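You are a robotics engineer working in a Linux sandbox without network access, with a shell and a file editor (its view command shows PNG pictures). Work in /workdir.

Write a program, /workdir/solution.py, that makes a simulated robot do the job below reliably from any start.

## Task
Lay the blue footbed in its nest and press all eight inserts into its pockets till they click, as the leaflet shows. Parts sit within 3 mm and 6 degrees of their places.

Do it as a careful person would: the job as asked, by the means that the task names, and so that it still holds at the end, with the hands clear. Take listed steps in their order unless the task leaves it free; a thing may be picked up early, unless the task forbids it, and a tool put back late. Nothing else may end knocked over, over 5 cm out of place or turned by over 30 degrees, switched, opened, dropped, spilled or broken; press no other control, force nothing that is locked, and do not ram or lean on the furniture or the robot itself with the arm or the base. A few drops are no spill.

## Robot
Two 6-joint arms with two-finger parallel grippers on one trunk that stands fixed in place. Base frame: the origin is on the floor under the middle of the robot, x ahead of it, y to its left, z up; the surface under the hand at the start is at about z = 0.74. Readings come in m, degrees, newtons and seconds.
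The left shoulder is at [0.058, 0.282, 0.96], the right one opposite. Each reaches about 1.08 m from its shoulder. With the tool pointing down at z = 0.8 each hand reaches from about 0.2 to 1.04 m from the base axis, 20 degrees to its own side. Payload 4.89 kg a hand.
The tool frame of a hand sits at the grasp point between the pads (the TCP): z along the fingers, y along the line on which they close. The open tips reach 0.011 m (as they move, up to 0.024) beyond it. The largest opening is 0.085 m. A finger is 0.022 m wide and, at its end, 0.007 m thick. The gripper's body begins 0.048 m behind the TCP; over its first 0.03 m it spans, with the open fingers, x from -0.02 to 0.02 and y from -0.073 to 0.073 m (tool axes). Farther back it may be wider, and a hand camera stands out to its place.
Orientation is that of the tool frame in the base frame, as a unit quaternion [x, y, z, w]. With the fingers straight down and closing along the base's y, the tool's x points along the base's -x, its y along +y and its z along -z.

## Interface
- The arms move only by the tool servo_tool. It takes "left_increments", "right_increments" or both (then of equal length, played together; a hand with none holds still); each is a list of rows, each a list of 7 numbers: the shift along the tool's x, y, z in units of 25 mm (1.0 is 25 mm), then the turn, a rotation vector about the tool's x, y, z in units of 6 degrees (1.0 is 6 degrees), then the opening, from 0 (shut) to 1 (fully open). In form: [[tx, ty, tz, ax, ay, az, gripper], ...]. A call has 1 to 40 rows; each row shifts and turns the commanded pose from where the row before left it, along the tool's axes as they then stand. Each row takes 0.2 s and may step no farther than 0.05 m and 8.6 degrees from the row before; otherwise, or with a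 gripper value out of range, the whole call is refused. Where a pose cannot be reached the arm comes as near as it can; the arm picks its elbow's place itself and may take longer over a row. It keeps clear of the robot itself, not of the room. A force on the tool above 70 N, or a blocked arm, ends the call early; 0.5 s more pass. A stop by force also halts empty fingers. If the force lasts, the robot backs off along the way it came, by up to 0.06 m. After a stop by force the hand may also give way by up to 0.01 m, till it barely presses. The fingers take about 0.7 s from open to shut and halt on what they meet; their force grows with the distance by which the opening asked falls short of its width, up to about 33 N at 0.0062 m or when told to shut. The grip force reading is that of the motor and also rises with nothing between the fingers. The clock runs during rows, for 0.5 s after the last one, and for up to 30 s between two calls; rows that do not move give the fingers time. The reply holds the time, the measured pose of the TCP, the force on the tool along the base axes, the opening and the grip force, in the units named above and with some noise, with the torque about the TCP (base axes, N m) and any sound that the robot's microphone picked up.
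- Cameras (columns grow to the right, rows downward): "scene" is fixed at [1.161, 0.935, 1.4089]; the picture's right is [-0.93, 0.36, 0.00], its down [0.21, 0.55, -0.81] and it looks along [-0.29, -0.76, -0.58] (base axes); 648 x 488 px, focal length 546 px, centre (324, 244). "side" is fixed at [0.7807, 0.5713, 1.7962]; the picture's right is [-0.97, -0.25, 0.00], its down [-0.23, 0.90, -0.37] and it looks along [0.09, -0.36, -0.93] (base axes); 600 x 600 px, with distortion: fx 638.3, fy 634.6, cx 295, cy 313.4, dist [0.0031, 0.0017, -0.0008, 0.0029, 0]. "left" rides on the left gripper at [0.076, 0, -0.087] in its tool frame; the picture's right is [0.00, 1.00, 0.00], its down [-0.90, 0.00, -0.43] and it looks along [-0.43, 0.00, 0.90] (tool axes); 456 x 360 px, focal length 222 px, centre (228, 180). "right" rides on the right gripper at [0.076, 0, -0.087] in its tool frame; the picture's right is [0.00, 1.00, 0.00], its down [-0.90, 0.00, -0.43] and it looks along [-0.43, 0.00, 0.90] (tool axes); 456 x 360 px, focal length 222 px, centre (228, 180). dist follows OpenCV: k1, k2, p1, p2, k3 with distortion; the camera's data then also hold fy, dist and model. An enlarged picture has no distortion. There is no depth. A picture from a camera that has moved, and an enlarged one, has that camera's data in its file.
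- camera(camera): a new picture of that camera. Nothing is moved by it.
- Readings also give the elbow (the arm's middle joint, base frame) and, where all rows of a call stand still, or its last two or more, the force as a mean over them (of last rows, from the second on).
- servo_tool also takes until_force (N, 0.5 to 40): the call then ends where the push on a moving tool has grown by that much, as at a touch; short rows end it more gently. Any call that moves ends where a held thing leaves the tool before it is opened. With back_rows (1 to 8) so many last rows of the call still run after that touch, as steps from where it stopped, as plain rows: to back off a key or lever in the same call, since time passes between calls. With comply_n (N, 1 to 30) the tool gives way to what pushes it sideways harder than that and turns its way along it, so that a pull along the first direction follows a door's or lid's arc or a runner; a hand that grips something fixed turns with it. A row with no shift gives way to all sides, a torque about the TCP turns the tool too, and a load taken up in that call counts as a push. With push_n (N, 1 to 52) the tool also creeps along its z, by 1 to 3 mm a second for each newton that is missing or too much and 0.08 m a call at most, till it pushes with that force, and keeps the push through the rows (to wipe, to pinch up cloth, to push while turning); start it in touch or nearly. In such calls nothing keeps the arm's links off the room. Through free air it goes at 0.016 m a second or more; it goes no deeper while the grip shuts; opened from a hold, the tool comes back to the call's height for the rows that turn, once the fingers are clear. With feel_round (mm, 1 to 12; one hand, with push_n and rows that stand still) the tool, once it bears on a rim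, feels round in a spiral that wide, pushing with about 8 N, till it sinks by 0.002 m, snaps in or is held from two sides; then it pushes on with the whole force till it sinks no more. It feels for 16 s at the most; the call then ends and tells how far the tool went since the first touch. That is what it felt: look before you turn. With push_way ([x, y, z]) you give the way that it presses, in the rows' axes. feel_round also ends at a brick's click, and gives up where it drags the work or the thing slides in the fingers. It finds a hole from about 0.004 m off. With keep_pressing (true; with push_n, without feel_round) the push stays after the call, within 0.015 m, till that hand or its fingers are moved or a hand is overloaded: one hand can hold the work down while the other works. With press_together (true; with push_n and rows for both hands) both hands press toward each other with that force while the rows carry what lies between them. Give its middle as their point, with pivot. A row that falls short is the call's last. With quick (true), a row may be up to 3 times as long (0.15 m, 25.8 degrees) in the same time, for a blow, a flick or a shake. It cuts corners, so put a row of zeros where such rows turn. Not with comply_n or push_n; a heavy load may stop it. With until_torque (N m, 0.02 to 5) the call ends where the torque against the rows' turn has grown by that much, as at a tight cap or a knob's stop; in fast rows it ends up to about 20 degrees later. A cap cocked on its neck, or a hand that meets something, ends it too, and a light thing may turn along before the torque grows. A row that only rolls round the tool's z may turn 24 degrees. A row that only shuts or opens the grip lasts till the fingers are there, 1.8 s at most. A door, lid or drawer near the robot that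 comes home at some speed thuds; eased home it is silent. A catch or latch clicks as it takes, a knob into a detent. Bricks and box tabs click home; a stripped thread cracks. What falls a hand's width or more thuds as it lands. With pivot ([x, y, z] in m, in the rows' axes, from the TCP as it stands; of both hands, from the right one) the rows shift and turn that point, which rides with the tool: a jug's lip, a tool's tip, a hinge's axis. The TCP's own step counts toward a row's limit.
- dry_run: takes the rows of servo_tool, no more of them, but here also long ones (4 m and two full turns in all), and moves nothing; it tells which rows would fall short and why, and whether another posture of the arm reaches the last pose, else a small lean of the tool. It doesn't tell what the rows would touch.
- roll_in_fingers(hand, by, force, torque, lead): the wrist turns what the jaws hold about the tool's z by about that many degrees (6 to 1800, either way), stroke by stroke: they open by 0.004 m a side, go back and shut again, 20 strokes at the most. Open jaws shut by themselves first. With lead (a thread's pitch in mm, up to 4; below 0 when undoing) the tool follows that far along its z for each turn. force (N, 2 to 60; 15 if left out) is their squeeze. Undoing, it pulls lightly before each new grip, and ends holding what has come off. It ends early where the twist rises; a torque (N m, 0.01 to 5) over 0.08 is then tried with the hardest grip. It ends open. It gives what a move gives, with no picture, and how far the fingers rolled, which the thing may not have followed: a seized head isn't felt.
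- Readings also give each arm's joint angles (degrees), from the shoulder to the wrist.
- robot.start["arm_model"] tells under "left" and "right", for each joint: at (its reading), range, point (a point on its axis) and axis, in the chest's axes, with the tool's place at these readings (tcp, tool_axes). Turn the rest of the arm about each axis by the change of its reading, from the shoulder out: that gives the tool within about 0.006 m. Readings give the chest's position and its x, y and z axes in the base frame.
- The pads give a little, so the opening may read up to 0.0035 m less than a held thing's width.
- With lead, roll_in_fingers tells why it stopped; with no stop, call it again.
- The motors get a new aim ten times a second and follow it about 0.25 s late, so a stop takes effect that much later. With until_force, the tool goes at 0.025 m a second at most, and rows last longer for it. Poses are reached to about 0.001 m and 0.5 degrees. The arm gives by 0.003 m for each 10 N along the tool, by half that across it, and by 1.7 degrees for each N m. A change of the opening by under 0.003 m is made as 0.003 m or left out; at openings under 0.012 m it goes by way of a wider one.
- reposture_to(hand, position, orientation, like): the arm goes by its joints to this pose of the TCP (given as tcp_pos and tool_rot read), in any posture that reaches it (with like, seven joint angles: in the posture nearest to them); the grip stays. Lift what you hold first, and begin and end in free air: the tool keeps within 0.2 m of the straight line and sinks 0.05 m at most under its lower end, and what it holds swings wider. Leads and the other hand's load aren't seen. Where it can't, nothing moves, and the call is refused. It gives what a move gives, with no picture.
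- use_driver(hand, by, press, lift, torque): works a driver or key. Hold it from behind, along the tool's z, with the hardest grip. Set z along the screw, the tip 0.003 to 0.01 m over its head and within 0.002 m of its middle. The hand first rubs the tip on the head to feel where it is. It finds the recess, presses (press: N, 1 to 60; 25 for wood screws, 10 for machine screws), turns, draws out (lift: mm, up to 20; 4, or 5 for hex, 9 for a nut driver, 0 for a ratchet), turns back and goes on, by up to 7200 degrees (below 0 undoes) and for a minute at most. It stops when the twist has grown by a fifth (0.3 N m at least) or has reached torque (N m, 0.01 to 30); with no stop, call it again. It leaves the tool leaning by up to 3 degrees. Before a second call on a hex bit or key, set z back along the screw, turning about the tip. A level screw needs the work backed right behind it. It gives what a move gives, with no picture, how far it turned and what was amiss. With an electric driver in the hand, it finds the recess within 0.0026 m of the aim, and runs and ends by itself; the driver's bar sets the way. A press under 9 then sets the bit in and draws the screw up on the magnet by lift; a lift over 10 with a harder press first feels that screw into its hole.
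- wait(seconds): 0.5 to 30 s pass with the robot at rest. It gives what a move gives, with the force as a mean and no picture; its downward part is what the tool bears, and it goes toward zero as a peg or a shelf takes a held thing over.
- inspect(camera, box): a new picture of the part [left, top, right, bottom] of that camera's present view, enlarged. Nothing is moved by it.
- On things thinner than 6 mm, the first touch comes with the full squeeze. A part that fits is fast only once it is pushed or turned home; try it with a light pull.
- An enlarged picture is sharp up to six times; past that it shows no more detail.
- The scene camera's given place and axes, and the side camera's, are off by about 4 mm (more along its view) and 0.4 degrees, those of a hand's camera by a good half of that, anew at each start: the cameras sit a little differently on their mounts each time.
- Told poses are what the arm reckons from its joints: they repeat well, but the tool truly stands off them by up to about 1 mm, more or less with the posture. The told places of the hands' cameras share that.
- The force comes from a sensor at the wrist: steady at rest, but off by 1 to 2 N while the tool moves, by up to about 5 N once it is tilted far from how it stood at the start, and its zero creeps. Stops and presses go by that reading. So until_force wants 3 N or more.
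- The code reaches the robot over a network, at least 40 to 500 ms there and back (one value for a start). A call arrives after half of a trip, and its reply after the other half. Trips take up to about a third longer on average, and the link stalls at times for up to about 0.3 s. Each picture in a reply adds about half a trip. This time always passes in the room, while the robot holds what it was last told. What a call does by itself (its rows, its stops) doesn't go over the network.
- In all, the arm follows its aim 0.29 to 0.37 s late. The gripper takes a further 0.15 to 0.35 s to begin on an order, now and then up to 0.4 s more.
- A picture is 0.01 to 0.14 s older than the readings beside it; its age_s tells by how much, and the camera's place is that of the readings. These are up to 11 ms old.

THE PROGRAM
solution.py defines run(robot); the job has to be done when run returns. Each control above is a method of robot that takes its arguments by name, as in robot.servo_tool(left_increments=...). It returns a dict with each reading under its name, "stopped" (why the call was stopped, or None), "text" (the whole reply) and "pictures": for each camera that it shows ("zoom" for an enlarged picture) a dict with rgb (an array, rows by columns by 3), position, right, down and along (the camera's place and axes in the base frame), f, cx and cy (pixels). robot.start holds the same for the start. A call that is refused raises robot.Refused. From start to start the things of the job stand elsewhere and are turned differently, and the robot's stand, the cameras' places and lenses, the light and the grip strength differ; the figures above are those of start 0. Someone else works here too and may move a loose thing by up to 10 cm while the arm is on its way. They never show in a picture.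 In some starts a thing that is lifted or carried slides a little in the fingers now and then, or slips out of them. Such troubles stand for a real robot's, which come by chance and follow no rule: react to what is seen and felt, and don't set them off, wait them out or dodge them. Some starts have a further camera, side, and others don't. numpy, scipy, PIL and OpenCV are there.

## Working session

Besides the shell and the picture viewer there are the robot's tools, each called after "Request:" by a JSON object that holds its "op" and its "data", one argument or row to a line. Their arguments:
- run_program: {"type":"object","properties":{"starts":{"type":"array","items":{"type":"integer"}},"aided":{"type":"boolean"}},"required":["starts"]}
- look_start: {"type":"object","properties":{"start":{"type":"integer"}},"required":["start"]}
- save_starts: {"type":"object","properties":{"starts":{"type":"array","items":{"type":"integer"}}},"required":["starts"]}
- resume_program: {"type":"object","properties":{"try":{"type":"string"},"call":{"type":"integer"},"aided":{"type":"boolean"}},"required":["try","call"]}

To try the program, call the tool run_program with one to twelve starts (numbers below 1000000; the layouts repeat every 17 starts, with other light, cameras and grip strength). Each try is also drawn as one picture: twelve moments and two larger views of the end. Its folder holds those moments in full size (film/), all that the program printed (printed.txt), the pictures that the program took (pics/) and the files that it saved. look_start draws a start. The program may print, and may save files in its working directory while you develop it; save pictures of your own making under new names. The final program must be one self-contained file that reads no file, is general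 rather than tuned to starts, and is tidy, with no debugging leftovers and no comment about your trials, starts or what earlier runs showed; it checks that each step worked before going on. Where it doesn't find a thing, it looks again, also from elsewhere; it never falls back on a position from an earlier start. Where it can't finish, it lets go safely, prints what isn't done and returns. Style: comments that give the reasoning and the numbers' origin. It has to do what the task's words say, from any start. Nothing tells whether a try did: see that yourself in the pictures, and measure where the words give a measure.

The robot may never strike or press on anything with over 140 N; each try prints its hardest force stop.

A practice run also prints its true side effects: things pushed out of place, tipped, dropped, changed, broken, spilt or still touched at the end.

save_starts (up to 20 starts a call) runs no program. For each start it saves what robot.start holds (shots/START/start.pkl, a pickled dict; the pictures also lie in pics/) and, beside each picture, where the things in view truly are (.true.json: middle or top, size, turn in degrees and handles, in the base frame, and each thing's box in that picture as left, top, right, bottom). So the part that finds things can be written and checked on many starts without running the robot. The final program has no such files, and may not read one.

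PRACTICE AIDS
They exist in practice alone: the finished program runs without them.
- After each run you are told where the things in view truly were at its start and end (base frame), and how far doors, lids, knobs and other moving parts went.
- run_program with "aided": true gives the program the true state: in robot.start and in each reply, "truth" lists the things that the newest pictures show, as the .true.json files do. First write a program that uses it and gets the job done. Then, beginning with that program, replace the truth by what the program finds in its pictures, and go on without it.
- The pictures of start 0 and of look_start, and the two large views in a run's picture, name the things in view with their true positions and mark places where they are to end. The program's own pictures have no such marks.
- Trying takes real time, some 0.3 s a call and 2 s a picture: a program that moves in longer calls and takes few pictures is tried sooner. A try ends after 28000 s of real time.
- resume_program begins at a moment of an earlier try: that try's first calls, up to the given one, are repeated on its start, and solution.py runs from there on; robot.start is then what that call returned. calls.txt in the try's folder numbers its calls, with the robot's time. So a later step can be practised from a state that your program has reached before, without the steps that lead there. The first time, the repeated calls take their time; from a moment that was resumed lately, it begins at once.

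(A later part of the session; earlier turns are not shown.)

```bash
cd /workdir; cat > solution.py <<'E'
import numpy as np
def run(robot):
    for b in ([290,20,550,250],[300,20,430,130],[400,70,550,190],[290,90,420,200],[360,120,510,255],[120,100,250,220],[170,190,390,320],[280,250,500,420]):
        r=robot.inspect(camera='scene',box=b)
        print(r['text'][:300], {k:(v if k!='rgb' else v.shape) for k,v in r['pictures']['zoom'].items()})
    print([m for m in dir(robot) if not m.startswith('_')])
E
```

```text
(no output)
```

Request:
{"op": "run_program", "data": {
  "starts": [3]
}}

```text
start 3: the program ran to its end; ended at 1 s after 8 calls; force stops 0; side effects: none; picture: runs/002_start3/film.png
truly, at the start (base frame, m): footbed nest middle [0.906, 0.204, 0.751], turned 117.0 degrees; blue footbed middle [1.122, 0.411, 0.76], turned -17.0 degrees; heel ring middle [0.733, 0.035, 0.752], turned -115.0 degrees; arch rib middle [0.713, 0.135, 0.75], turned -108.0 degrees; arch rib middle [0.658, 0.043, 0.752], turned -138.0 degrees; green ball cushion middle [0.802, -0.099, 0.752], turned -127.0 degrees; yellow ball cushion middle [0.849, 0.043, 0.751], turned 59.0 degrees; purple toe cushion middle [0.751, -0.048, 0.752], turned -130.0 degrees; pink toe cushion middle [0.863, -0.038, 0.752], turned -144.0 degrees; heel plug middle [0.795, 0.076, 0.754], turned 126.0 degrees; yellow cloth middle [0.656, -0.202, 0.756], its own corners [[0.622, -0.174, 0.759], [0.561, -0.271, 0.741], [0.658, -0.136, 0.751], [0.731, -0.177, 0.745]], 23% lying open; cushion board middle [0.766, -0.002, 0.744], turned -135.0 degrees
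truly, at the end (base frame, m): footbed nest middle [0.906, 0.204, 0.751], turned 117.0 degrees; blue footbed middle [1.122, 0.411, 0.76], turned -17.0 degrees; heel ring middle [0.733, 0.035, 0.752], turned -115.0 degrees; arch rib middle [0.713, 0.135, 0.75], turned -108.0 degrees; arch rib middle [0.658, 0.043, 0.752], turned -138.0 degrees; green ball cushion middle [0.802, -0.099, 0.752], turned -127.0 degrees; yellow ball cushion middle [0.849, 0.043, 0.751], turned 59.0 degrees; purple toe cushion middle [0.751, -0.048, 0.752], turned -130.0 degrees; pink toe cushion middle [0.863, -0.038, 0.752], turned -144.0 degrees; heel plug middle [0.795, 0.076, 0.754], turned 126.0 degrees; yellow cloth middle [0.656, -0.202, 0.756], its own corners [[0.622, -0.174, 0.759], [0.561, -0.271, 0.741], [0.658, -0.136, 0.751], [0.731, -0.177, 0.745]], 23% lying open; cushion board middle [0.766, -0.002, 0.744], turned -135.0 degrees
2.12 times; it has an f, cx and cy of its own {'position': array([0.1994, 0.081 , 1.6177]), 'right': array([ 0.0742, -0.9972,  0.    ]), 'down': array([-0.7589, -0.0565, -0.6487]), 'along': array([ 0.6469,  0.0481, -0.761 ]), 'f': 1422.4, 'cx': 120.3, 'cy': 475.3, 'age_s': 0.046, 'rgb': (488, 648, 3)}
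4.44 times; it has an f, cx and cy of its own {'position': array([0.1994, 0.081 , 1.6177]), 'right': array([ 0.0742, -0.9972,  0.    ]), 'down': array([-0.7589, -0.0565, -0.6487]), 'along': array([ 0.6469,  0.0481, -0.761 ]), 'f': 2974.1, 'cx': 142.1, 'cy': 993.7, 'age_s': 0.025, 'rgb': (488, 648, 3)}
4.07 times; it has an f, cx and cy of its own {'position': array([0.1994, 0.081 , 1.6177]), 'right': array([ 0.0742, -0.9972,  0.    ]), 'down': array([-0.7589, -0.0565, -0.6487]), 'along': array([ 0.6469,  0.0481, -0.761 ]), 'f': 2726.2, 'cx': -290.1, 'cy': 707.6, 'age_s': 0.021, 'rgb': (488, 648, 3)}
4.44 times; it has an f, cx and cy of its own {'position': array([0.1994, 0.081 , 1.6177]), 'right': array([ 0.0742, -0.9972,  0.    ]), 'down': array([-0.7589, -0.0565, -0.6487]), 'along': array([ 0.6469,  0.0481, -0.761 ]), 'f': 2974.1, 'cx': 186.5, 'cy': 683.2, 'age_s': 0.03, 'rgb': (488, 648, 3)}
3.61 times; it has an f, cx and cy of its own {'position': array([0.1994, 0.081 , 1.6177]), 'right': array([ 0.0742, -0.9972,  0.    ]), 'down': array([-0.7589, -0.0565, -0.6487]), 'along': array([ 0.6469,  0.0481, -0.761 ]), 'f': 2423.3, 'cx': -77.2, 'cy': 448.2, 'age_s': 0.05, 'rgb': (488, 648, 3)}
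4.07 times; it has an f, cx and cy of its own {'position': array([0.1994, 0.081 , 1.6177]), 'right': array([ 0.0742, -0.9972,  0.    ]), 'down': array([-0.7589, -0.0565, -0.6487]), 'along': array([ 0.6469,  0.0481, -0.761 ]), 'f': 2726.2, 'cx': 889.3, 'cy': 585.6, 'age_s': 0.046, 'rgb': (488, 648, 3)}
2.95 times; it has an f, cx and cy of its own {'position': array([0.1994, 0.081 , 1.6177]), 'right': array([ 0.0742, -0.9972,  0.    ]), 'down': array([-0.7589, -0.0565, -0.6487]), 'along': array([ 0.6469,  0.0481, -0.761 ]), 'f': 1974.6, 'cx': 453.6, 'cy': 211.6, 'age_s': 0.022, 'rgb': (488, 648, 3)}
2.87 times; it has an f, cx and cy of its own {'position': array([0.1994, 0.081 , 1.6177]), 'right': array([ 0.0742, -0.9972,  0.    ]), 'down': array([-0.7589, -0.0565, -0.6487]), 'along': array([ 0.6469,  0.0481, -0.761 ]), 'f': 1924.4, 'cx': 134.5, 'cy': -17.2, 'age_s': 0.042, 'rgb': (488, 648, 3)}
['Refused', 'start']
```

```bash
cd /workdir; ls runs/002_start3 runs/002_start3/pics; cat runs/002_start3/calls.txt | head -20; python3 - <<'E'
import cv2, numpy as np, glob
fs=sorted(glob.glob('runs/002_start3/pics/*zoom*.png'))
ims=[cv2.imread(f) for f in fs]
cv2.imwrite('/tmp/a.png',np.vstack([np.hstack(ims[1:3]),np.hstack(ims[3:5])]))
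cv2.imwrite('/tmp/b.png',np.vstack([np.hstack([ims[0],ims[5]]),np.hstack(ims[6:8])]))
E
```

```text
runs/002_start3:
calls.txt
film
film.png
pics
printed.txt
solution.py

runs/002_start3/pics:
000_left.json
000_left.png
000_right.json
000_right.png
000_scene.json
000_scene.png
000_side.json
000_side.png
001_zoom.json
001_zoom.png
002_zoom.json
002_zoom.png
003_zoom.json
003_zoom.png
004_zoom.json
004_zoom.png
005_zoom.json
005_zoom.png
006_zoom.json
006_zoom.png
007_zoom.json
007_zoom.png
008_zoom.json
008_zoom.png
1 0.1 s inspect
2 0.4 s inspect
3 0.5 s inspect
4 0.6 s inspect
5 0.7 s inspect
6 0.8 s inspect
7 1.0 s inspect
8 1.1 s inspect
```

View /tmp/a.png

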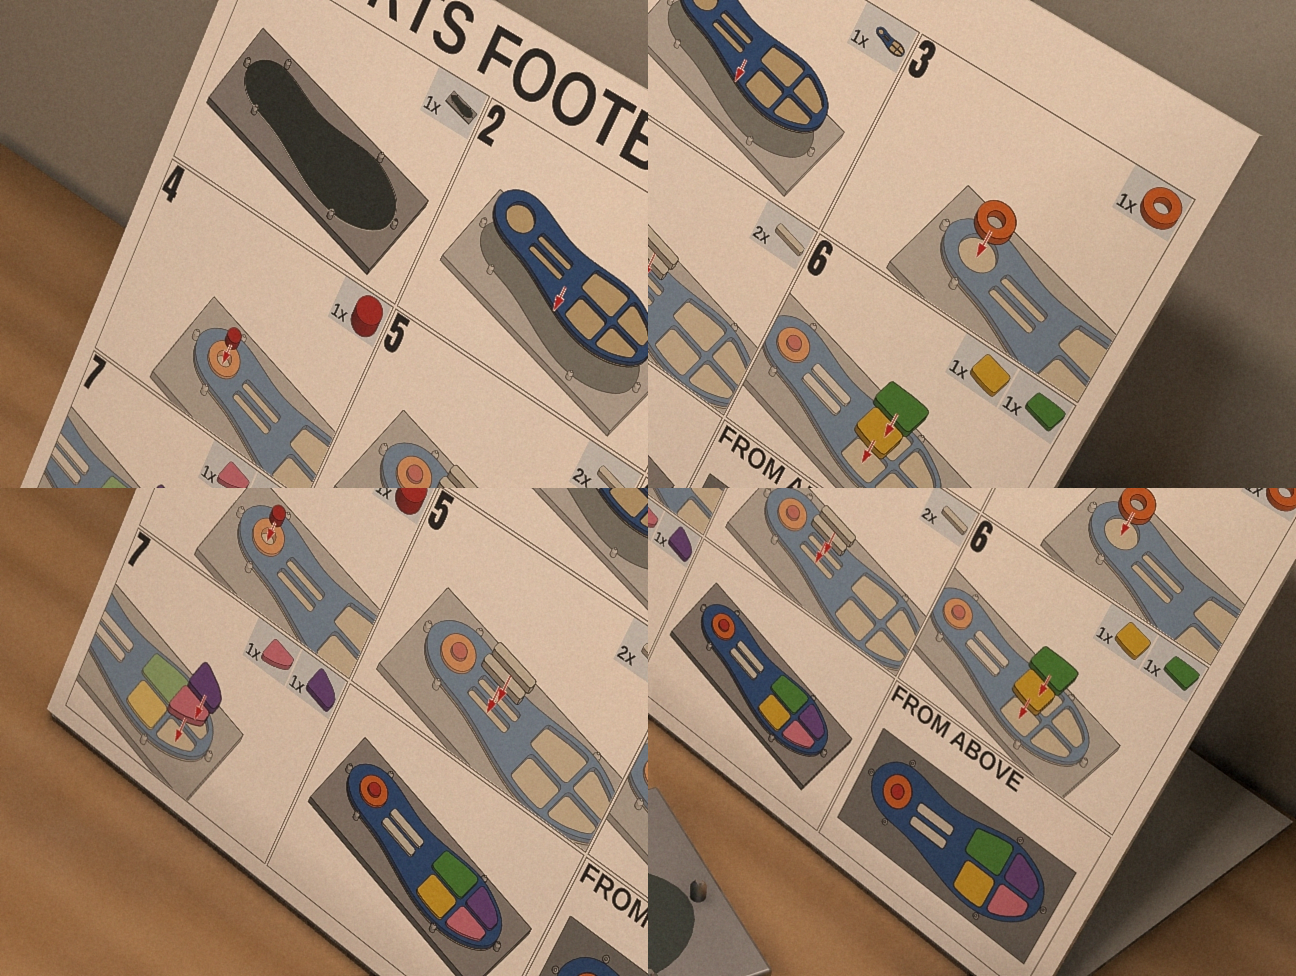

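View /tmp/b.png

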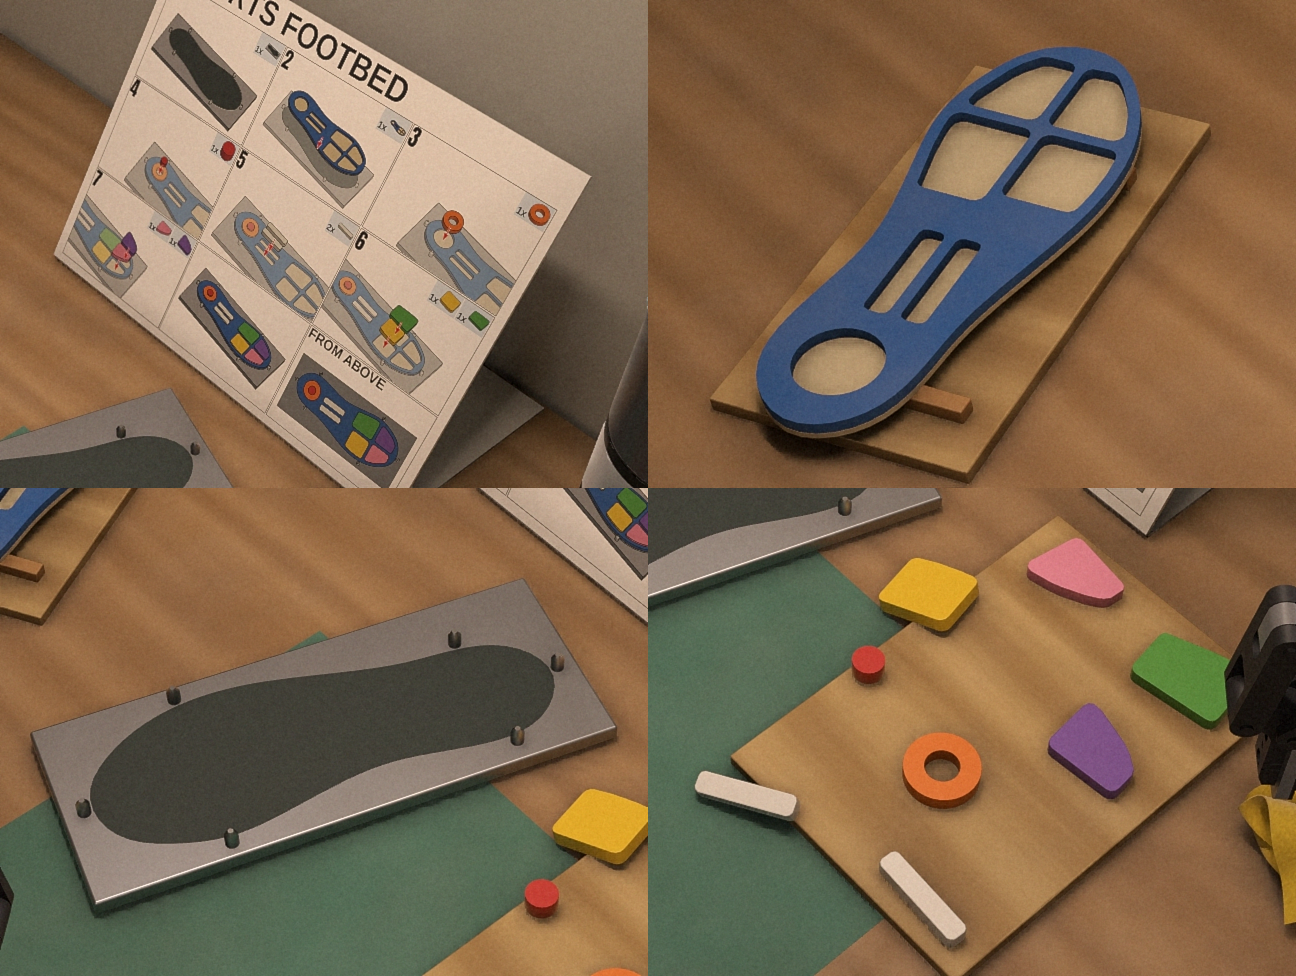

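```bash
mkdir -p /workdir/dev; cd /workdir; cat > dev/base.py <<'E'
import numpy as np, cv2, pickle
from scipy.spatial.transform import Rotation as Rot
def unit(v): v=np.asarray(v,float); return v/np.linalg.norm(v)
def rotv(v): return Rot.from_rotvec(v).as_matrix()
def rz(a): return rotv([0,0,a])
DOWN=np.diag([-1.,1,-1])
def tool(yaw,lean=0.):
    """yaw 0: camera toward the robot (-x). lean>0: fingers point away from camera side"""
    return rz(np.radians(yaw))@rotv([0,-np.radians(lean),0])@DOWN
def tip(w): return 0.011+np.sqrt(0.0575**2-(0.037-(0.085-w)/2)**2)-0.044
class H:
    def __init__(s,robot,side='left'):
        s.r=robot; s.side=side; s.take(robot.start); s.g=s.opening/0.085; s.g=min(1,s.g); s.log=[]
    def take(s,r):
        s.last=r
        if s.side+'_tcp_pos' in r:
            s.p=np.array(r[s.side+'_tcp_pos']); s.R=Rot.from_quat(r[s.side+'_tool_rot']).as_matrix()
            s.opening=r[s.side+'_opening']; s.F=np.array(r[s.side+'_wrist_force']); s.q=r[s.side+'_joint angles']
        return r
    def rows(s,p0,R0,p,R,step=0.03,turn=7):
        rv=Rot.from_matrix(R0.T@R).as_rotvec()
        n=int(max(1,np.ceil(np.linalg.norm(p-p0)/step),np.ceil(np.degrees(np.linalg.norm(rv))/turn)))
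        out=[];Rc=R0
        for i in range(n):
            out.append([*(Rc.T@(p-p0)/n/0.025),*(np.degrees(rv)/n/6),s.g]); Rc=Rc@rotv(rv/n)
        return out
    def servo(s,rows,**k):
        return s.take(s.r.servo_tool(**{s.side+'_increments':[[float(x) for x in r] for r in rows]},**k))
    def go(s,p,R=None,step=0.03,still=1,**k):
        p=np.array(p,float); R=s.R if R is None else R
        rows=s.rows(s.p,s.R,p,R,step)+[[0]*6+[s.g]]*still
        for i in range(0,len(rows),40): r=s.servo(rows[i:i+40],**k)
        print('go t=%.1f'%r['time'],p.round(4),'err mm',((s.p-p)*1e3).round(2),'deg',np.degrees(Rot.from_matrix(s.R@R.T).as_rotvec()).round(2),'q',s.q,'F',s.F,r['stopped'],list(r.get('pictures',{})))
        return r
    def grip(s,w,n=4):
        s.g=w/0.085; r=s.servo([[0]*6+[s.g]]*n); print('grip',w,s.opening,r[s.side+'_grip_force'],s.F,r['stopped']); return r
    def pic(s,box=None,tag=''):
        r=s.r.camera(camera=s.side) if box is None else s.r.inspect(camera=s.side,box=[float(b) for b in box])
        c=r['pictures'][s.side if box is None else 'zoom']
        s.log.append(dict(c,p=s.p,R=s.R,opening=s.opening,tag=tag)); return c
    def zoom(s,X,rad,tag=''):
        C=s.p+s.R@[0.076,0,-0.087]; M=s.R@np.array([[0,1,0],[-0.9028,0,-0.43],[-0.43,0,0.9028]]).T
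        v=M.T@(np.array(X)-C); u=222.5*v[:2]/v[2]+[228,180]; h=max(30,222.5*rad/v[2]); w=h*456/360
        return s.pic([max(0,u[0]-w),max(0,u[1]-h),min(456,u[0]+w),min(360,u[1]+h)],tag)
    def save(s,name='log.pkl'): pickle.dump(s.log,open(name,'wb'))
E
cat > dev/e1.py <<'E'
def run(robot):
    h=H(robot); r=H(robot,'right')
    rr=r.go([0.45,-0.45,1.05]); print(rr['text'])
    h.go([0.8,0.2,0.95],tool(0)); h.go([0.8,0.2,0.95],tool(0)); h.go([0.8,0.2,0.95],tool(0))
    rr=robot.camera(camera='left'); print(rr.keys(),rr['text'])
    rr=robot.wait(seconds=1); print(rr['text'])
    h.go([0.8,0.2,0.9505],tool(0));h.go([0.8005,0.2,0.9505],tool(0))
    print(robot.dry_run(left_increments=[[-10,0,0,0,0,0,1]])['text'])
    h.pic()
    h.go([0.73,0.035,0.82],tool(0)); h.pic(); h.zoom([0.733,0.035,0.755],0.03)
    h.go([0.66,0.043,0.80],tool(-48)); h.pic(); h.zoom([0.658,0.043,0.755],0.035)
    h.go([0.75,-0.048,0.80],tool(-40)); h.pic(); h.zoom([0.751,-0.048,0.755],0.035)
    h.go([0.75,0.1,0.95],tool(0))
    h.go([0.95,0.42,0.90],tool(0,25)); h.pic(); h.zoom([1.122,0.411,0.76],0.12);h.zoom([1.03,0.44,0.76],0.04)
    h.save()
E
cat dev/base.py dev/e1.py > solution.py
```

```text
(no output)
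```

Request:
{"op": "run_program", "data": {
  "starts": [3]
}}

```text
start 3: the program ran to its end; ended at 27 s after 24 calls; force stops 0; side effects: none; picture: runs/003_start3/film.png
truly, at the start (base frame, m): footbed nest middle [0.906, 0.204, 0.751], turned 117.0 degrees; blue footbed middle [1.122, 0.411, 0.76], turned -17.0 degrees; heel ring middle [0.733, 0.035, 0.752], turned -115.0 degrees; arch rib middle [0.713, 0.135, 0.75], turned -108.0 degrees; arch rib middle [0.658, 0.043, 0.752], turned -138.0 degrees; green ball cushion middle [0.802, -0.099, 0.752], turned -127.0 degrees; yellow ball cushion middle [0.849, 0.043, 0.751], turned 59.0 degrees; purple toe cushion middle [0.751, -0.048, 0.752], turned -130.0 degrees; pink toe cushion middle [0.863, -0.038, 0.752], turned -144.0 degrees; heel plug middle [0.795, 0.076, 0.754], turned 126.0 degrees; yellow cloth middle [0.656, -0.202, 0.756], its own corners [[0.622, -0.174, 0.759], [0.561, -0.271, 0.741], [0.658, -0.136, 0.751], [0.731, -0.177, 0.745]], 23% lying open; cushion board middle [0.766, -0.002, 0.744], turned -135.0 degrees
truly, at the end (base frame, m): footbed nest middle [0.906, 0.204, 0.751], turned 117.0 degrees; blue footbed middle [1.122, 0.411, 0.76], turned -17.0 degrees; heel ring middle [0.733, 0.035, 0.752], turned -115.0 degrees; arch rib middle [0.713, 0.135, 0.75], turned -108.0 degrees; arch rib middle [0.658, 0.043, 0.752], turned -138.0 degrees; green ball cushion middle [0.802, -0.099, 0.752], turned -127.0 degrees; yellow ball cushion middle [0.849, 0.043, 0.751], turned 59.0 degrees; purple toe cushion middle [0.751, -0.048, 0.752], turned -130.0 degrees; pink toe cushion middle [0.863, -0.038, 0.752], turned -144.0 degrees; heel plug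 middle [0.795, 0.076, 0.754], turned 126.0 degrees; footbed board middle [1.122, 0.411, 0.748], turned -107.0 degrees; yellow cloth middle [0.656, -0.202, 0.756], its own corners [[0.622, -0.174, 0.759], [0.561, -0.271, 0.741], [0.658, -0.136, 0.751], [0.731, -0.177, 0.745]], 23% lying open
es: [[1.0, -0.0001, 0.0], [0.0001, 1.0, -0.0001], [0.0, 0.0001, 1.0]]
go t=6.3 [0.8  0.2  0.95] err mm [ 0.7  0.1 -0.5] deg [0. 0. 0.] q [6.5, 41.1, 0.0, 62.0, 103.0, 90.0, 6.5] F [-0.4 -0.2  0.4] None []
go t=7.6 [0.8  0.2  0.95] err mm [-0.5  0.3  0.7] deg [0. 0. 0.] q [6.5, 40.8, 0.0, 62.3, 103.1, 90.0, 6.6] F [ 0.1 -0.1  0.2] None []
go t=8.8 [0.8  0.2  0.95] err mm [ 0.8  0.2 -0.2] deg [0. 0. 0.] q [6.5, 41.0, 0.0, 62.1, 103.1, 90.0, 6.5] F [-0.2 -0.1  0.5] None []
dict_keys(['stopped', 'text', 'taken', 'pictures']) taken
time: 10.5
left_tcp_pos: [0.8008, 0.2001, 0.9498]
left_tool_rot: [0.0, 1.0, 0.0, 0.0]
left_wrist_force: [-0.2, -0.2, 0.2]
left_mean force: [-0.22, -0.14, 0.41]
left_ft_torque: [0.03, -0.03, 0.01]
left_opening: 0.0851
left_grip_force: 0.1
left_joint angles: [6.5, 41.0, 0.0, 62.1, 103.1, 90.0, 6.5]
left_elbow: [0.336, 0.3812, 1.2809]
right_tcp_pos: [0.4504, -0.4502, 1.0507]
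right_tool_rot: [0.0, 1.0, 0.0, 0.0]
right_wrist_force: [-0.1, -0.2, -0.5]
right_mean force: [-0.07, -0.1, -0.61]
right_ft_torque: [0.05, -0.02, 0.01]
right_opening: 0.0851
right_grip_force: 0.0
right_joint angles: [-24.5, -15.9, 0.0, 117.1, 101.2, 90.0, -24.4]
right_elbow: [-0.0429, -0.3651, 1.3689]
chest position: [-0.0, 0.0001, 0.9598]
chest axes: [[1.0, 0.0, 0.0], [0.0, 1.0, 0.0], [0.0, 0.0, 1.0]]
go t=11.5 [0.8    0.2    0.9505] err mm [-0.3  0.  -1. ] deg [0. 0. 0.] q [6.5, 40.9, 0.0, 62.4, 103.2, 90.0, 6.6] F [-0.3 -0.1  0.1] None []
go t=12.6 [0.8005 0.2    0.9505] err mm [0.  0.1 0.4] deg [0. 0. 0.] q [6.5, 41.0, 0.0, 62.0, 103.0, 90.0, 6.5] F [-0.1 -0.3 -0.1] None []
left hand would fall short: row 1 (row 1: joint 3 at its end (1 is at the shoulder); short by 0.124 m and 0.0 degrees; no clear posture reaches the last pose from here)
go t=15.2 [0.73  0.035 0.82 ] err mm [-0.3  0.2 -0.2] deg [0. 0. 0.] q [19.9, 47.7, 0.0, 70.3, 118.0, 90.0, 19.9] F [0.2 0.5 0.6] None []
go t=17.7 [0.66  0.043 0.8  ] err mm [ 0.2 -0.5  1. ] deg [-0.2  -0.16  0.1 ] q [21.2, 41.5, 0.0, 85.4, 127.2, 89.8, -26.7] F [ 0.  -0.1  0.2] None []
go t=19.9 [ 0.75  -0.048  0.8  ] err mm [-0.1  0.3 -1.2] deg [ 0.26  0.39 -0.24] q [24.9, 58.0, 0.0, 53.6, 111.0, 90.1, -15.3] F [-0.5  0.7  0.1] None []
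go t=22.7 [0.75 0.1  0.95] err mm [-0.9  0.1 -0.3] deg [-0.11 -0.46  0.34] q [14.8, 38.9, 0.0, 65.9, 105.3, 90.0, 15.0] F [-0.3  0.6  0.2] None []
go t=26.2 [0.95 0.42 0.9 ] err mm [ 1.3 -0.5  0.1] deg [ 0.05  0.18 -0.22] q [-9.7, 50.2, 0.0, 62.9, 137.7, 85.8, -9.0] F [-0.2  1.1  0.1] None []
```

```bash
cd /workdir; head -c 1500 runs/003_start3/printed.txt; ls runs/003_start3; cat > dev/mont.py <<'E'
import sys, cv2, numpy as np
def mont(ims,out,cols=3,size=None):
    ims=[cv2.imread(i) if isinstance(i,str) else i for i in ims]
    size=size or ims[0].shape[1::-1]
    ims=[cv2.resize(i,size,interpolation=cv2.INTER_AREA) if i.shape[1::-1]!=tuple(size) else i for i in ims]
    while len(ims)%cols: ims.append(np.zeros_like(ims[0]))
    cv2.imwrite(out,np.vstack([np.hstack(ims[i:i+cols]) for i in range(0,len(ims),cols)]))
if __name__=='__main__': mont(sys.argv[3:],sys.argv[1],int(sys.argv[2]))
E
python3 dev/mont.py /tmp/a.png 4 $(ls runs/003_start3/pics/*.png | grep -v 000_ | tail -10); ls runs/003_start3/pics/*.png; cat runs/003_start3/pics/*zoom.json
```

```text
go t=3.5 [ 0.45 -0.45  1.05] err mm [ 0.4 -0.4  0.7] deg [0. 0. 0.] q [-24.5, -16.0, 0.0, 117.1, 101.2, 90.0, -24.5] F [-0.4  0.5  0. ] None []
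time: 3.5
left_tcp_pos: [0.5673, 0.3343, 1.0107]
left_tool_rot: [0.0, 1.0, 0.0, 0.0]
left_wrist_force: [0.1, -0.1, 0.1]
left_ft_torque: [0.0, 0.0, -0.02]
left_opening: 0.0851
left_grip_force: 0.0
left_joint angles: [-5.5, 3.7, 0.0, 105.9, 109.6, 90.0, -5.5]
left_elbow: [0.0878, 0.4161, 1.384]
right_tcp_pos: [0.4504, -0.4504, 1.0507]
right_tool_rot: [0.0, 1.0, 0.0, 0.0]
right_wrist_force: [-0.4, 0.5, 0.0]
right_ft_torque: [-0.05, -0.04, 0.0]
right_opening: 0.0851
right_grip_force: 0.0
right_joint angles: [-24.5, -16.0, 0.0, 117.1, 101.2, 90.0, -24.5]
right_elbow: [-0.0429, -0.3651, 1.3689]
right joints allow a turn about the tool's z of: [200.0, -150.0]
chest position: [-0.0, 0.0001, 0.9598]
chest axes: [[1.0, -0.0001, 0.0], [0.0001, 1.0, -0.0001], [0.0, 0.0001, 1.0]]
go t=6.3 [0.8  0.2  0.95] err mm [ 0.7  0.1 -0.5] deg [0. 0. 0.] q [6.5, 41.1, 0.0, 62.0, 103.0, 90.0, 6.5] F [-0.4 -0.2  0.4] None []
go t=7.6 [0.8  0.2  0.95] err mm [-0.5  0.3  0.7] deg [0. 0. 0.] q [6.5, 40.8, 0.0, 62.3, 103.1, 90.0, 6.6] F [ 0.1 -0.1  0.2] None []
go t=8.8 [0.8  0.2  0.95] err mm [ 0.8  0.2 -0.2] deg [0. 0. 0.] q [6.5, 41.0, 0.0, 62.1, 103.1, 90.0, 6.5] F [-0.2 -0.1  0.5] None []
dict_keys(['stopped', 'text', 'taken', 'pictures']) taken
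time: 10.5
left_tcp_pos: [0.8008, 0.2001, 0.9498]
left_tool_rot: [0.0, 1.0, 0.0, 0.0]
left_wrist_force: [-0.2, -0.2calls.txt
film
film.png
log.pkl
pics
printed.txt
solution.py
runs/003_start3/pics/000_left.png
runs/003_start3/pics/000_right.png
runs/003_start3/pics/000_scene.png
runs/003_start3/pics/000_side.png
runs/003_start3/pics/006_left.png
runs/003_start3/pics/012_left.png
runs/003_start3/pics/014_left.png
runs/003_start3/pics/015_zoom.png
runs/003_start3/pics/018_left.png
runs/003_start3/pics/019_zoom.png
runs/003_start3/pics/021_left.png
runs/003_start3/pics/022_zoom.png
runs/003_start3/pics/026_left.png
runs/003_start3/pics/027_zoom.png
runs/003_start3/pics/028_zoom.png
{"position": [0.6544, 0.0343, 0.9075], "right": [-0.0011, 1.0, -0.0011], "down": [0.903, 0.0015, 0.4295], "along": [0.4295, -0.0006, -0.903], "f": 1026.9, "cx": 229.4, "cy": 142.2, "age_s": 0.046}{"position": [0.6096, 0.0985, 0.8882], "right": [0.7415, 0.6711, -0.0021], "down": [0.6051, -0.6673, 0.4341], "along": [0.2899, -0.3232, -0.9009], "f": 780.7, "cx": 234.5, "cy": 130.9, "age_s": 0.034}{"position": [0.6932, 0.0, 0.8872], "right": [0.6449, 0.7643, -0.0012], "down": [0.6929, -0.584, 0.4229], "along": [0.3225, -0.2736, -0.9061], "f": 778.4, "cx": 225.4, "cy": 109.9, "age_s": 0.046}{"position": [0.8465, 0.4188, 0.9476], "right": [0.0023, 1.0, -0.0005], "down": [0.6385, -0.001, 0.7696], "along": [0.7696, -0.002, -0.6385], "f": 498.1, "cx": 240.0, "cy": 131.2, "age_s": 0.034}{"position": [0.8465, 0.4188, 0.9476], "right": [0.0022, 1.0, -0.0004], "down": [0.6385, -0.0011, 0.7696], "along": [0.7696, -0.0019, -0.6385], "f": 1175.6, "cx": 134.7, "cy": 298.6, "age_s": 0.03}
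```

View /tmp/a.png

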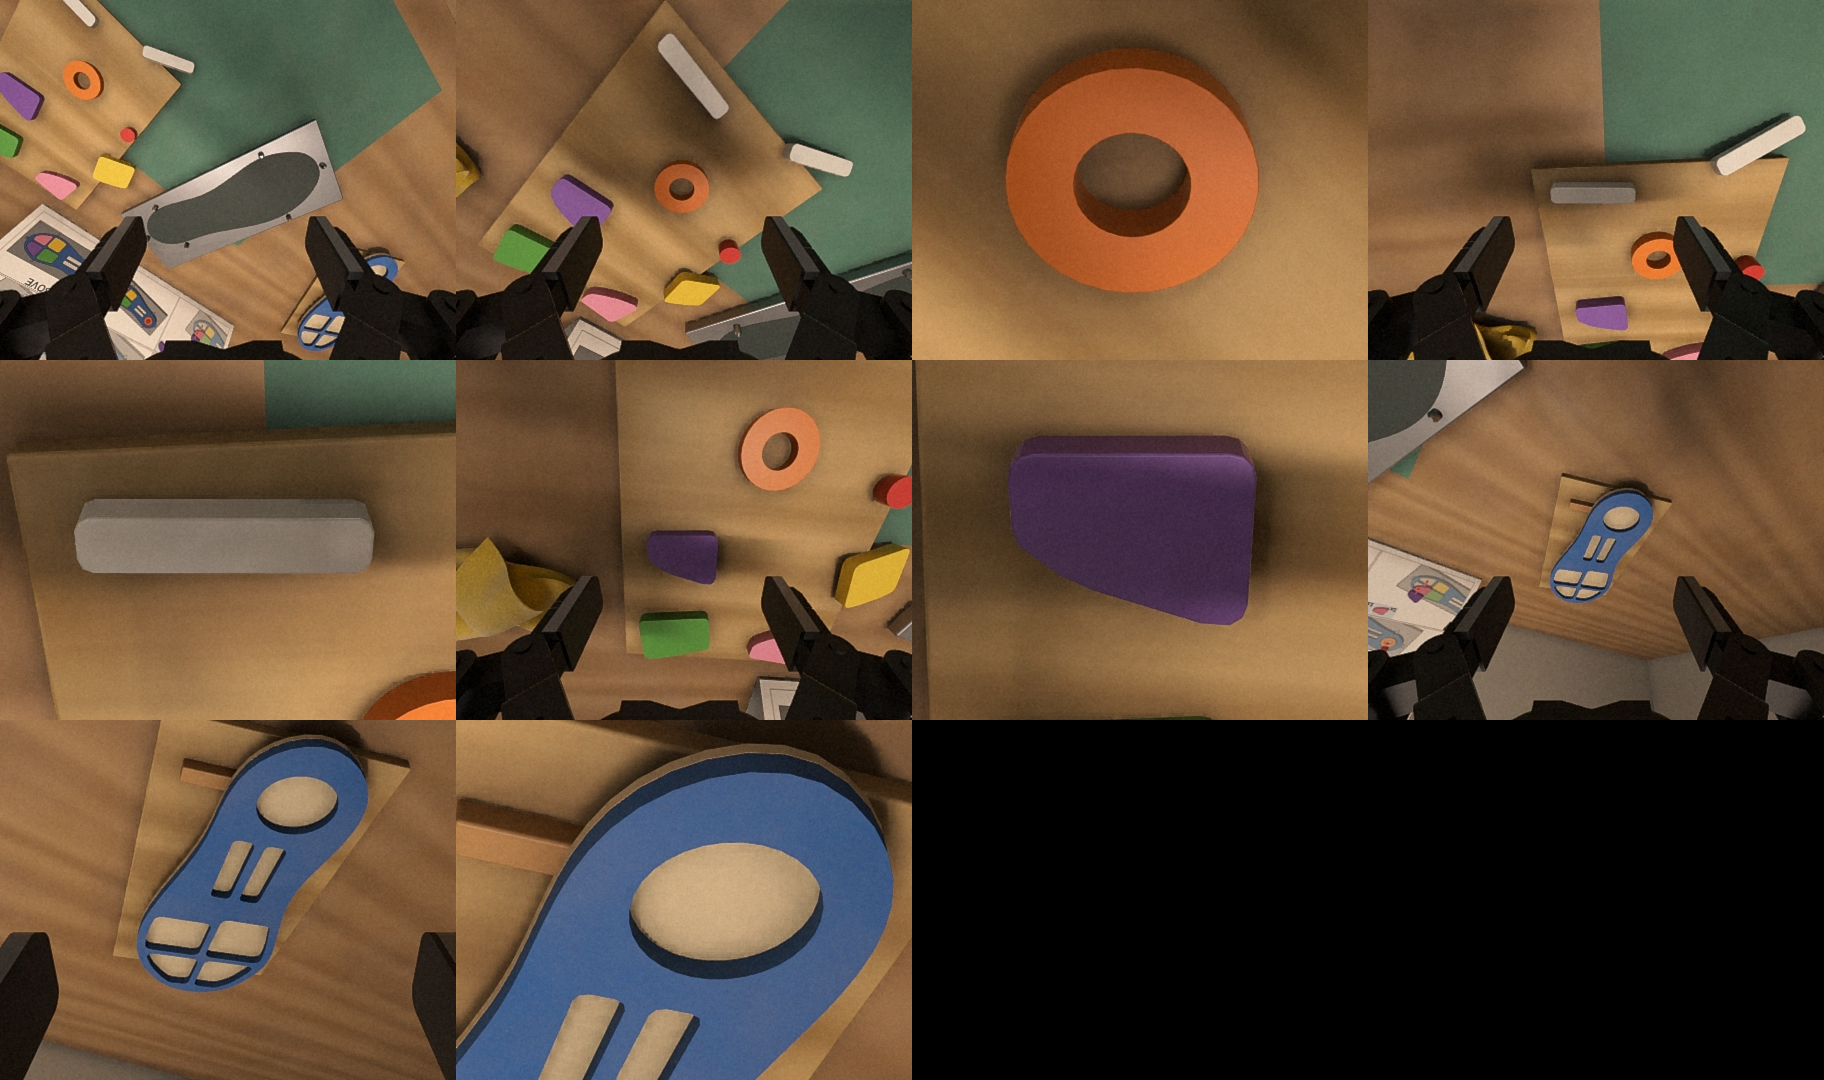

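```bash
cd /workdir; cat > dev/e2.py <<'E'
def run(robot):
    h=H(robot); r=H(robot,'right')
    r.go([0.45,-0.45,1.05])
    T=np.array([0.85,0.25,0.85])
    h.go(T,tool(0))
    def show(t): print(t,((h.p-T)*1e3).round(1),h.last['left_tool_rot'],h.q,h.last['time'])
    Z=[0]*6+[1]
    for i in range(4): h.servo([Z]); show('still')
    for i in range(3): h.take(robot.wait(seconds=0.5)); show('wait')
    for i in range(6): h.servo([[-0.2/25,0,0,0,0,0,1]]); show('x+0.2')
    for i in range(6): h.servo([[0.2/25,0,0,0,0,0,1]]); show('x-0.2')
    for i in range(6): h.servo([[0,0.2/25,0,0,0,0,1]]); show('y+0.2')
    for i in range(6): h.servo([[0,-0.2/25,0,0,0,0,1]]); show('y-0.2')
    for i in range(6): h.servo([[0,0,0.5/25,0,0,0,1]]); show('z-0.5')
    for i in range(3): h.servo([[0,0,-1/25,0,0,0,1]]+[Z]*5); show('z+1 still')
    for i in range(3): h.servo([[-1/25,0,0,0,0,0,1]]+[Z]*5); show('x+1 still')
    for i in range(3): h.servo([[1/25,0,0,0,0,0,1]]+[Z]*5); show('x-1 still')
    for i in range(3):
        h.servo([[0,0,-1,0,0,0,1]]*2); show('z+50')
        h.servo([[0,0,1,0,0,0,1]]*2); show('z-50')
        h.take(robot.wait(seconds=0.5)); show('wait')
    for i in range(4): h.servo([[0,0,0,0,0,0.3/6,1]]); show('rz .3')
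    for w in (0.07,0.05,0.048,0.046,0.03,0.02,0.012,0.01,0.005,0.0):
        h.grip(w,1); print(h.last['time'])
E
cat dev/base.py dev/e2.py > solution.py
```

```text
(no output)
```

Request:
{"op": "run_program", "data": {
  "starts": [0]
}}

```text
start 0: the program ran to its end; ended at 83 s after 71 calls; force stops 0; side effects: none; picture: runs/004_start0/film.png
truly, at the start (base frame, m): footbed nest middle [0.911, 0.235, 0.751], turned 100.0 degrees; blue footbed middle [1.124, 0.406, 0.76], turned -48.0 degrees; heel ring middle [0.7, 0.003, 0.752], turned -135.0 degrees; arch rib middle [0.731, 0.082, 0.752], turned 52.0 degrees; arch rib middle [0.658, 0.043, 0.752], turned -138.0 degrees; green ball cushion middle [0.826, -0.107, 0.752], turned -70.0 degrees; yellow ball cushion middle [0.812, 0.013, 0.752], turned -141.0 degrees; purple toe cushion middle [0.751, -0.048, 0.752], turned -130.0 degrees; pink toe cushion middle [0.863, -0.038, 0.752], turned -144.0 degrees; heel plug middle [0.815, 0.09, 0.746], turned 1.0 degrees; yellow cloth middle [0.656, -0.202, 0.756], its own corners [[0.622, -0.174, 0.759], [0.561, -0.271, 0.741], [0.658, -0.136, 0.751], [0.731, -0.177, 0.745]], 23% lying open; cushion board middle [0.766, -0.002, 0.744], turned -135.0 degrees
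truly, at the end (base frame, m): footbed nest middle [0.911, 0.235, 0.751], turned 100.0 degrees; blue footbed middle [1.124, 0.406, 0.76], turned -48.0 degrees; heel ring middle [0.7, 0.003, 0.752], turned -135.0 degrees; arch rib middle [0.731, 0.082, 0.752], turned 52.0 degrees; arch rib middle [0.658, 0.043, 0.752], turned -138.0 degrees; green ball cushion middle [0.826, -0.107, 0.752], turned -70.0 degrees; yellow ball cushion middle [0.812, 0.013, 0.752], turned -141.0 degrees; purple toe cushion middle [0.751, -0.048, 0.752], turned -130.0 degrees; pink toe cushion middle [0.863, -0.038, 0.752], turned -144.0 degrees; heel plug middle [0.815, 0.09, 0.746], turned 1.0 degrees; cushion board middle [0.766, -0.002, 0.744], turned -135.0 degrees; footbed board middle [1.124, 0.406, 0.748], turned -138.0 degrees; footbed leaflet middle [1.133, 0.012, 0.873], turned -135.0 degrees; yellow cloth middle [0.656, -0.202, 0.756], its own corners [[0.622, -0.174, 0.759], [0.561, -0.271, 0.741], [0.658, -0.136, 0.751], [0.731, -0.177, 0.745]], 23% lying open
.001, 1.0, -0.001, 0.001] [2.5, 50.8, 0.0, 59.9, 110.7, 89.9, 2.4] 43.3
z+1 still [-0.3  0.4 -0.4] [0.001, 1.0, -0.001, 0.001] [2.5, 50.7, 0.0, 59.8, 110.6, 89.9, 2.4] 45.1
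x+1 still [ 0.4 -0.1 -0.4] [0.001, 1.0, -0.001, 0.001] [2.6, 50.9, 0.0, 59.6, 110.5, 89.9, 2.5] 47.0
x+1 still [ 1.7  0.8 -0.6] [0.001, 1.0, -0.001, 0.001] [2.5, 51.0, 0.0, 59.2, 110.3, 89.9, 2.4] 48.9
x+1 still [ 2.8  0.1 -0.7] [0.001, 1.0, -0.001, 0.001] [2.5, 51.2, 0.0, 58.9, 110.2, 89.9, 2.5] 50.8
x-1 still [ 1.8  0.8 -0.7] [0.001, 1.0, -0.001, 0.001] [2.5, 51.0, 0.0, 59.2, 110.3, 89.9, 2.4] 52.7
x-1 still [ 1.8  0.8 -0.7] [0.001, 1.0, -0.001, 0.001] [2.5, 51.0, 0.0, 59.2, 110.3, 89.9, 2.4] 54.5
x-1 still [ 0.5  0.2 -0.6] [0.001, 1.0, -0.001, 0.001] [2.6, 50.9, 0.0, 59.6, 110.5, 89.9, 2.5] 56.4
z+50 [ 0.   0.1 49.2] [0.001, 1.0, -0.001, 0.001] [2.6, 48.4, 0.0, 56.6, 105.0, 89.9, 2.5] 57.5
z-50 [ 0.2  0.1 -0.2] [0.001, 1.0, -0.001, 0.001] [2.6, 50.8, 0.0, 59.6, 110.5, 89.9, 2.5] 58.7
wait [ 0.1  0.1 -0.3] [0.001, 1.0, -0.001, 0.001] [2.6, 50.8, 0.0, 59.7, 110.5, 89.9, 2.5] 59.7
z+50 [-0.1  0.2 49.8] [0.001, 1.0, -0.001, 0.001] [2.6, 48.3, 0.0, 56.6, 105.0, 89.9, 2.5] 60.8
z-50 [ 0.3  0.  -0.1] [0.001, 1.0, -0.001, 0.0] [2.6, 50.9, 0.0, 59.5, 110.4, 89.9, 2.5] 61.9
wait [ 0.2  0.1 -0.2] [0.001, 1.0, -0.001, 0.001] [2.6, 50.8, 0.0, 59.6, 110.5, 89.9, 2.5] 62.9
z+50 [ 0.3  0.1 49.9] [0.001, 1.0, -0.001, 0.001] [2.6, 48.4, 0.0, 56.4, 104.9, 89.9, 2.5] 64.0
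z-50 [-0.2  0.3 -0.1] [0.001, 1.0, -0.001, 0.001] [2.6, 50.8, 0.0, 59.7, 110.5, 89.9, 2.5] 65.1
wait [-0.3  0.3 -0.4] [0.001, 1.0, -0.001, 0.001] [2.6, 50.8, 0.0, 59.8, 110.6, 89.9, 2.5] 66.2
rz .3 [-0.3  0.3 -0.5] [0.001, 1.0, -0.001, 0.001] [2.6, 50.8, 0.0, 59.8, 110.6, 89.9, 2.5] 67.0
rz .3 [-0.3  0.2 -0.5] [0.005, 1.0, -0.001, 0.001] [2.6, 50.8, 0.0, 59.8, 110.6, 89.9, 2.0] 67.9
rz .3 [-0.3  0.3 -0.5] [0.005, 1.0, -0.001, 0.001] [2.6, 50.8, 0.0, 59.8, 110.6, 89.9, 2.0] 68.8
rz .3 [-0.3  0.2 -0.5] [0.01, 1.0, -0.001, 0.001] [2.6, 50.8, 0.0, 59.8, 110.6, 89.9, 1.5] 69.7
grip 0.07 0.0706 0.1 [ 0.  -0.1  0.3] None
71.0
grip 0.05 0.0503 0.1 [ 0.2 -0.1  0.2] None
72.5
grip 0.048 0.0472 0.0 [ 0.1 -0.2  0.1] None
74.0
grip 0.046 0.0472 0.1 [ 0.2 -0.1  0.2] None
74.8
grip 0.03 0.0304 0.0 [ 0.3 -0.1  0. ] None
76.1
grip 0.02 0.0203 0.2 [0.1 0.  0.3] None
77.4
grip 0.012 0.0125 0.1 [-0.1  0.1  0.1] None
78.7
grip 0.01 0.0094 0.2 [0.1 0.  0.1] None
80.2
grip 0.005 0.0047 0.2 [ 0.2 -0.3  0.3] None
81.9
grip 0.0 0.0 26.6 [0.1 0.1 0.2] None
83.0
```

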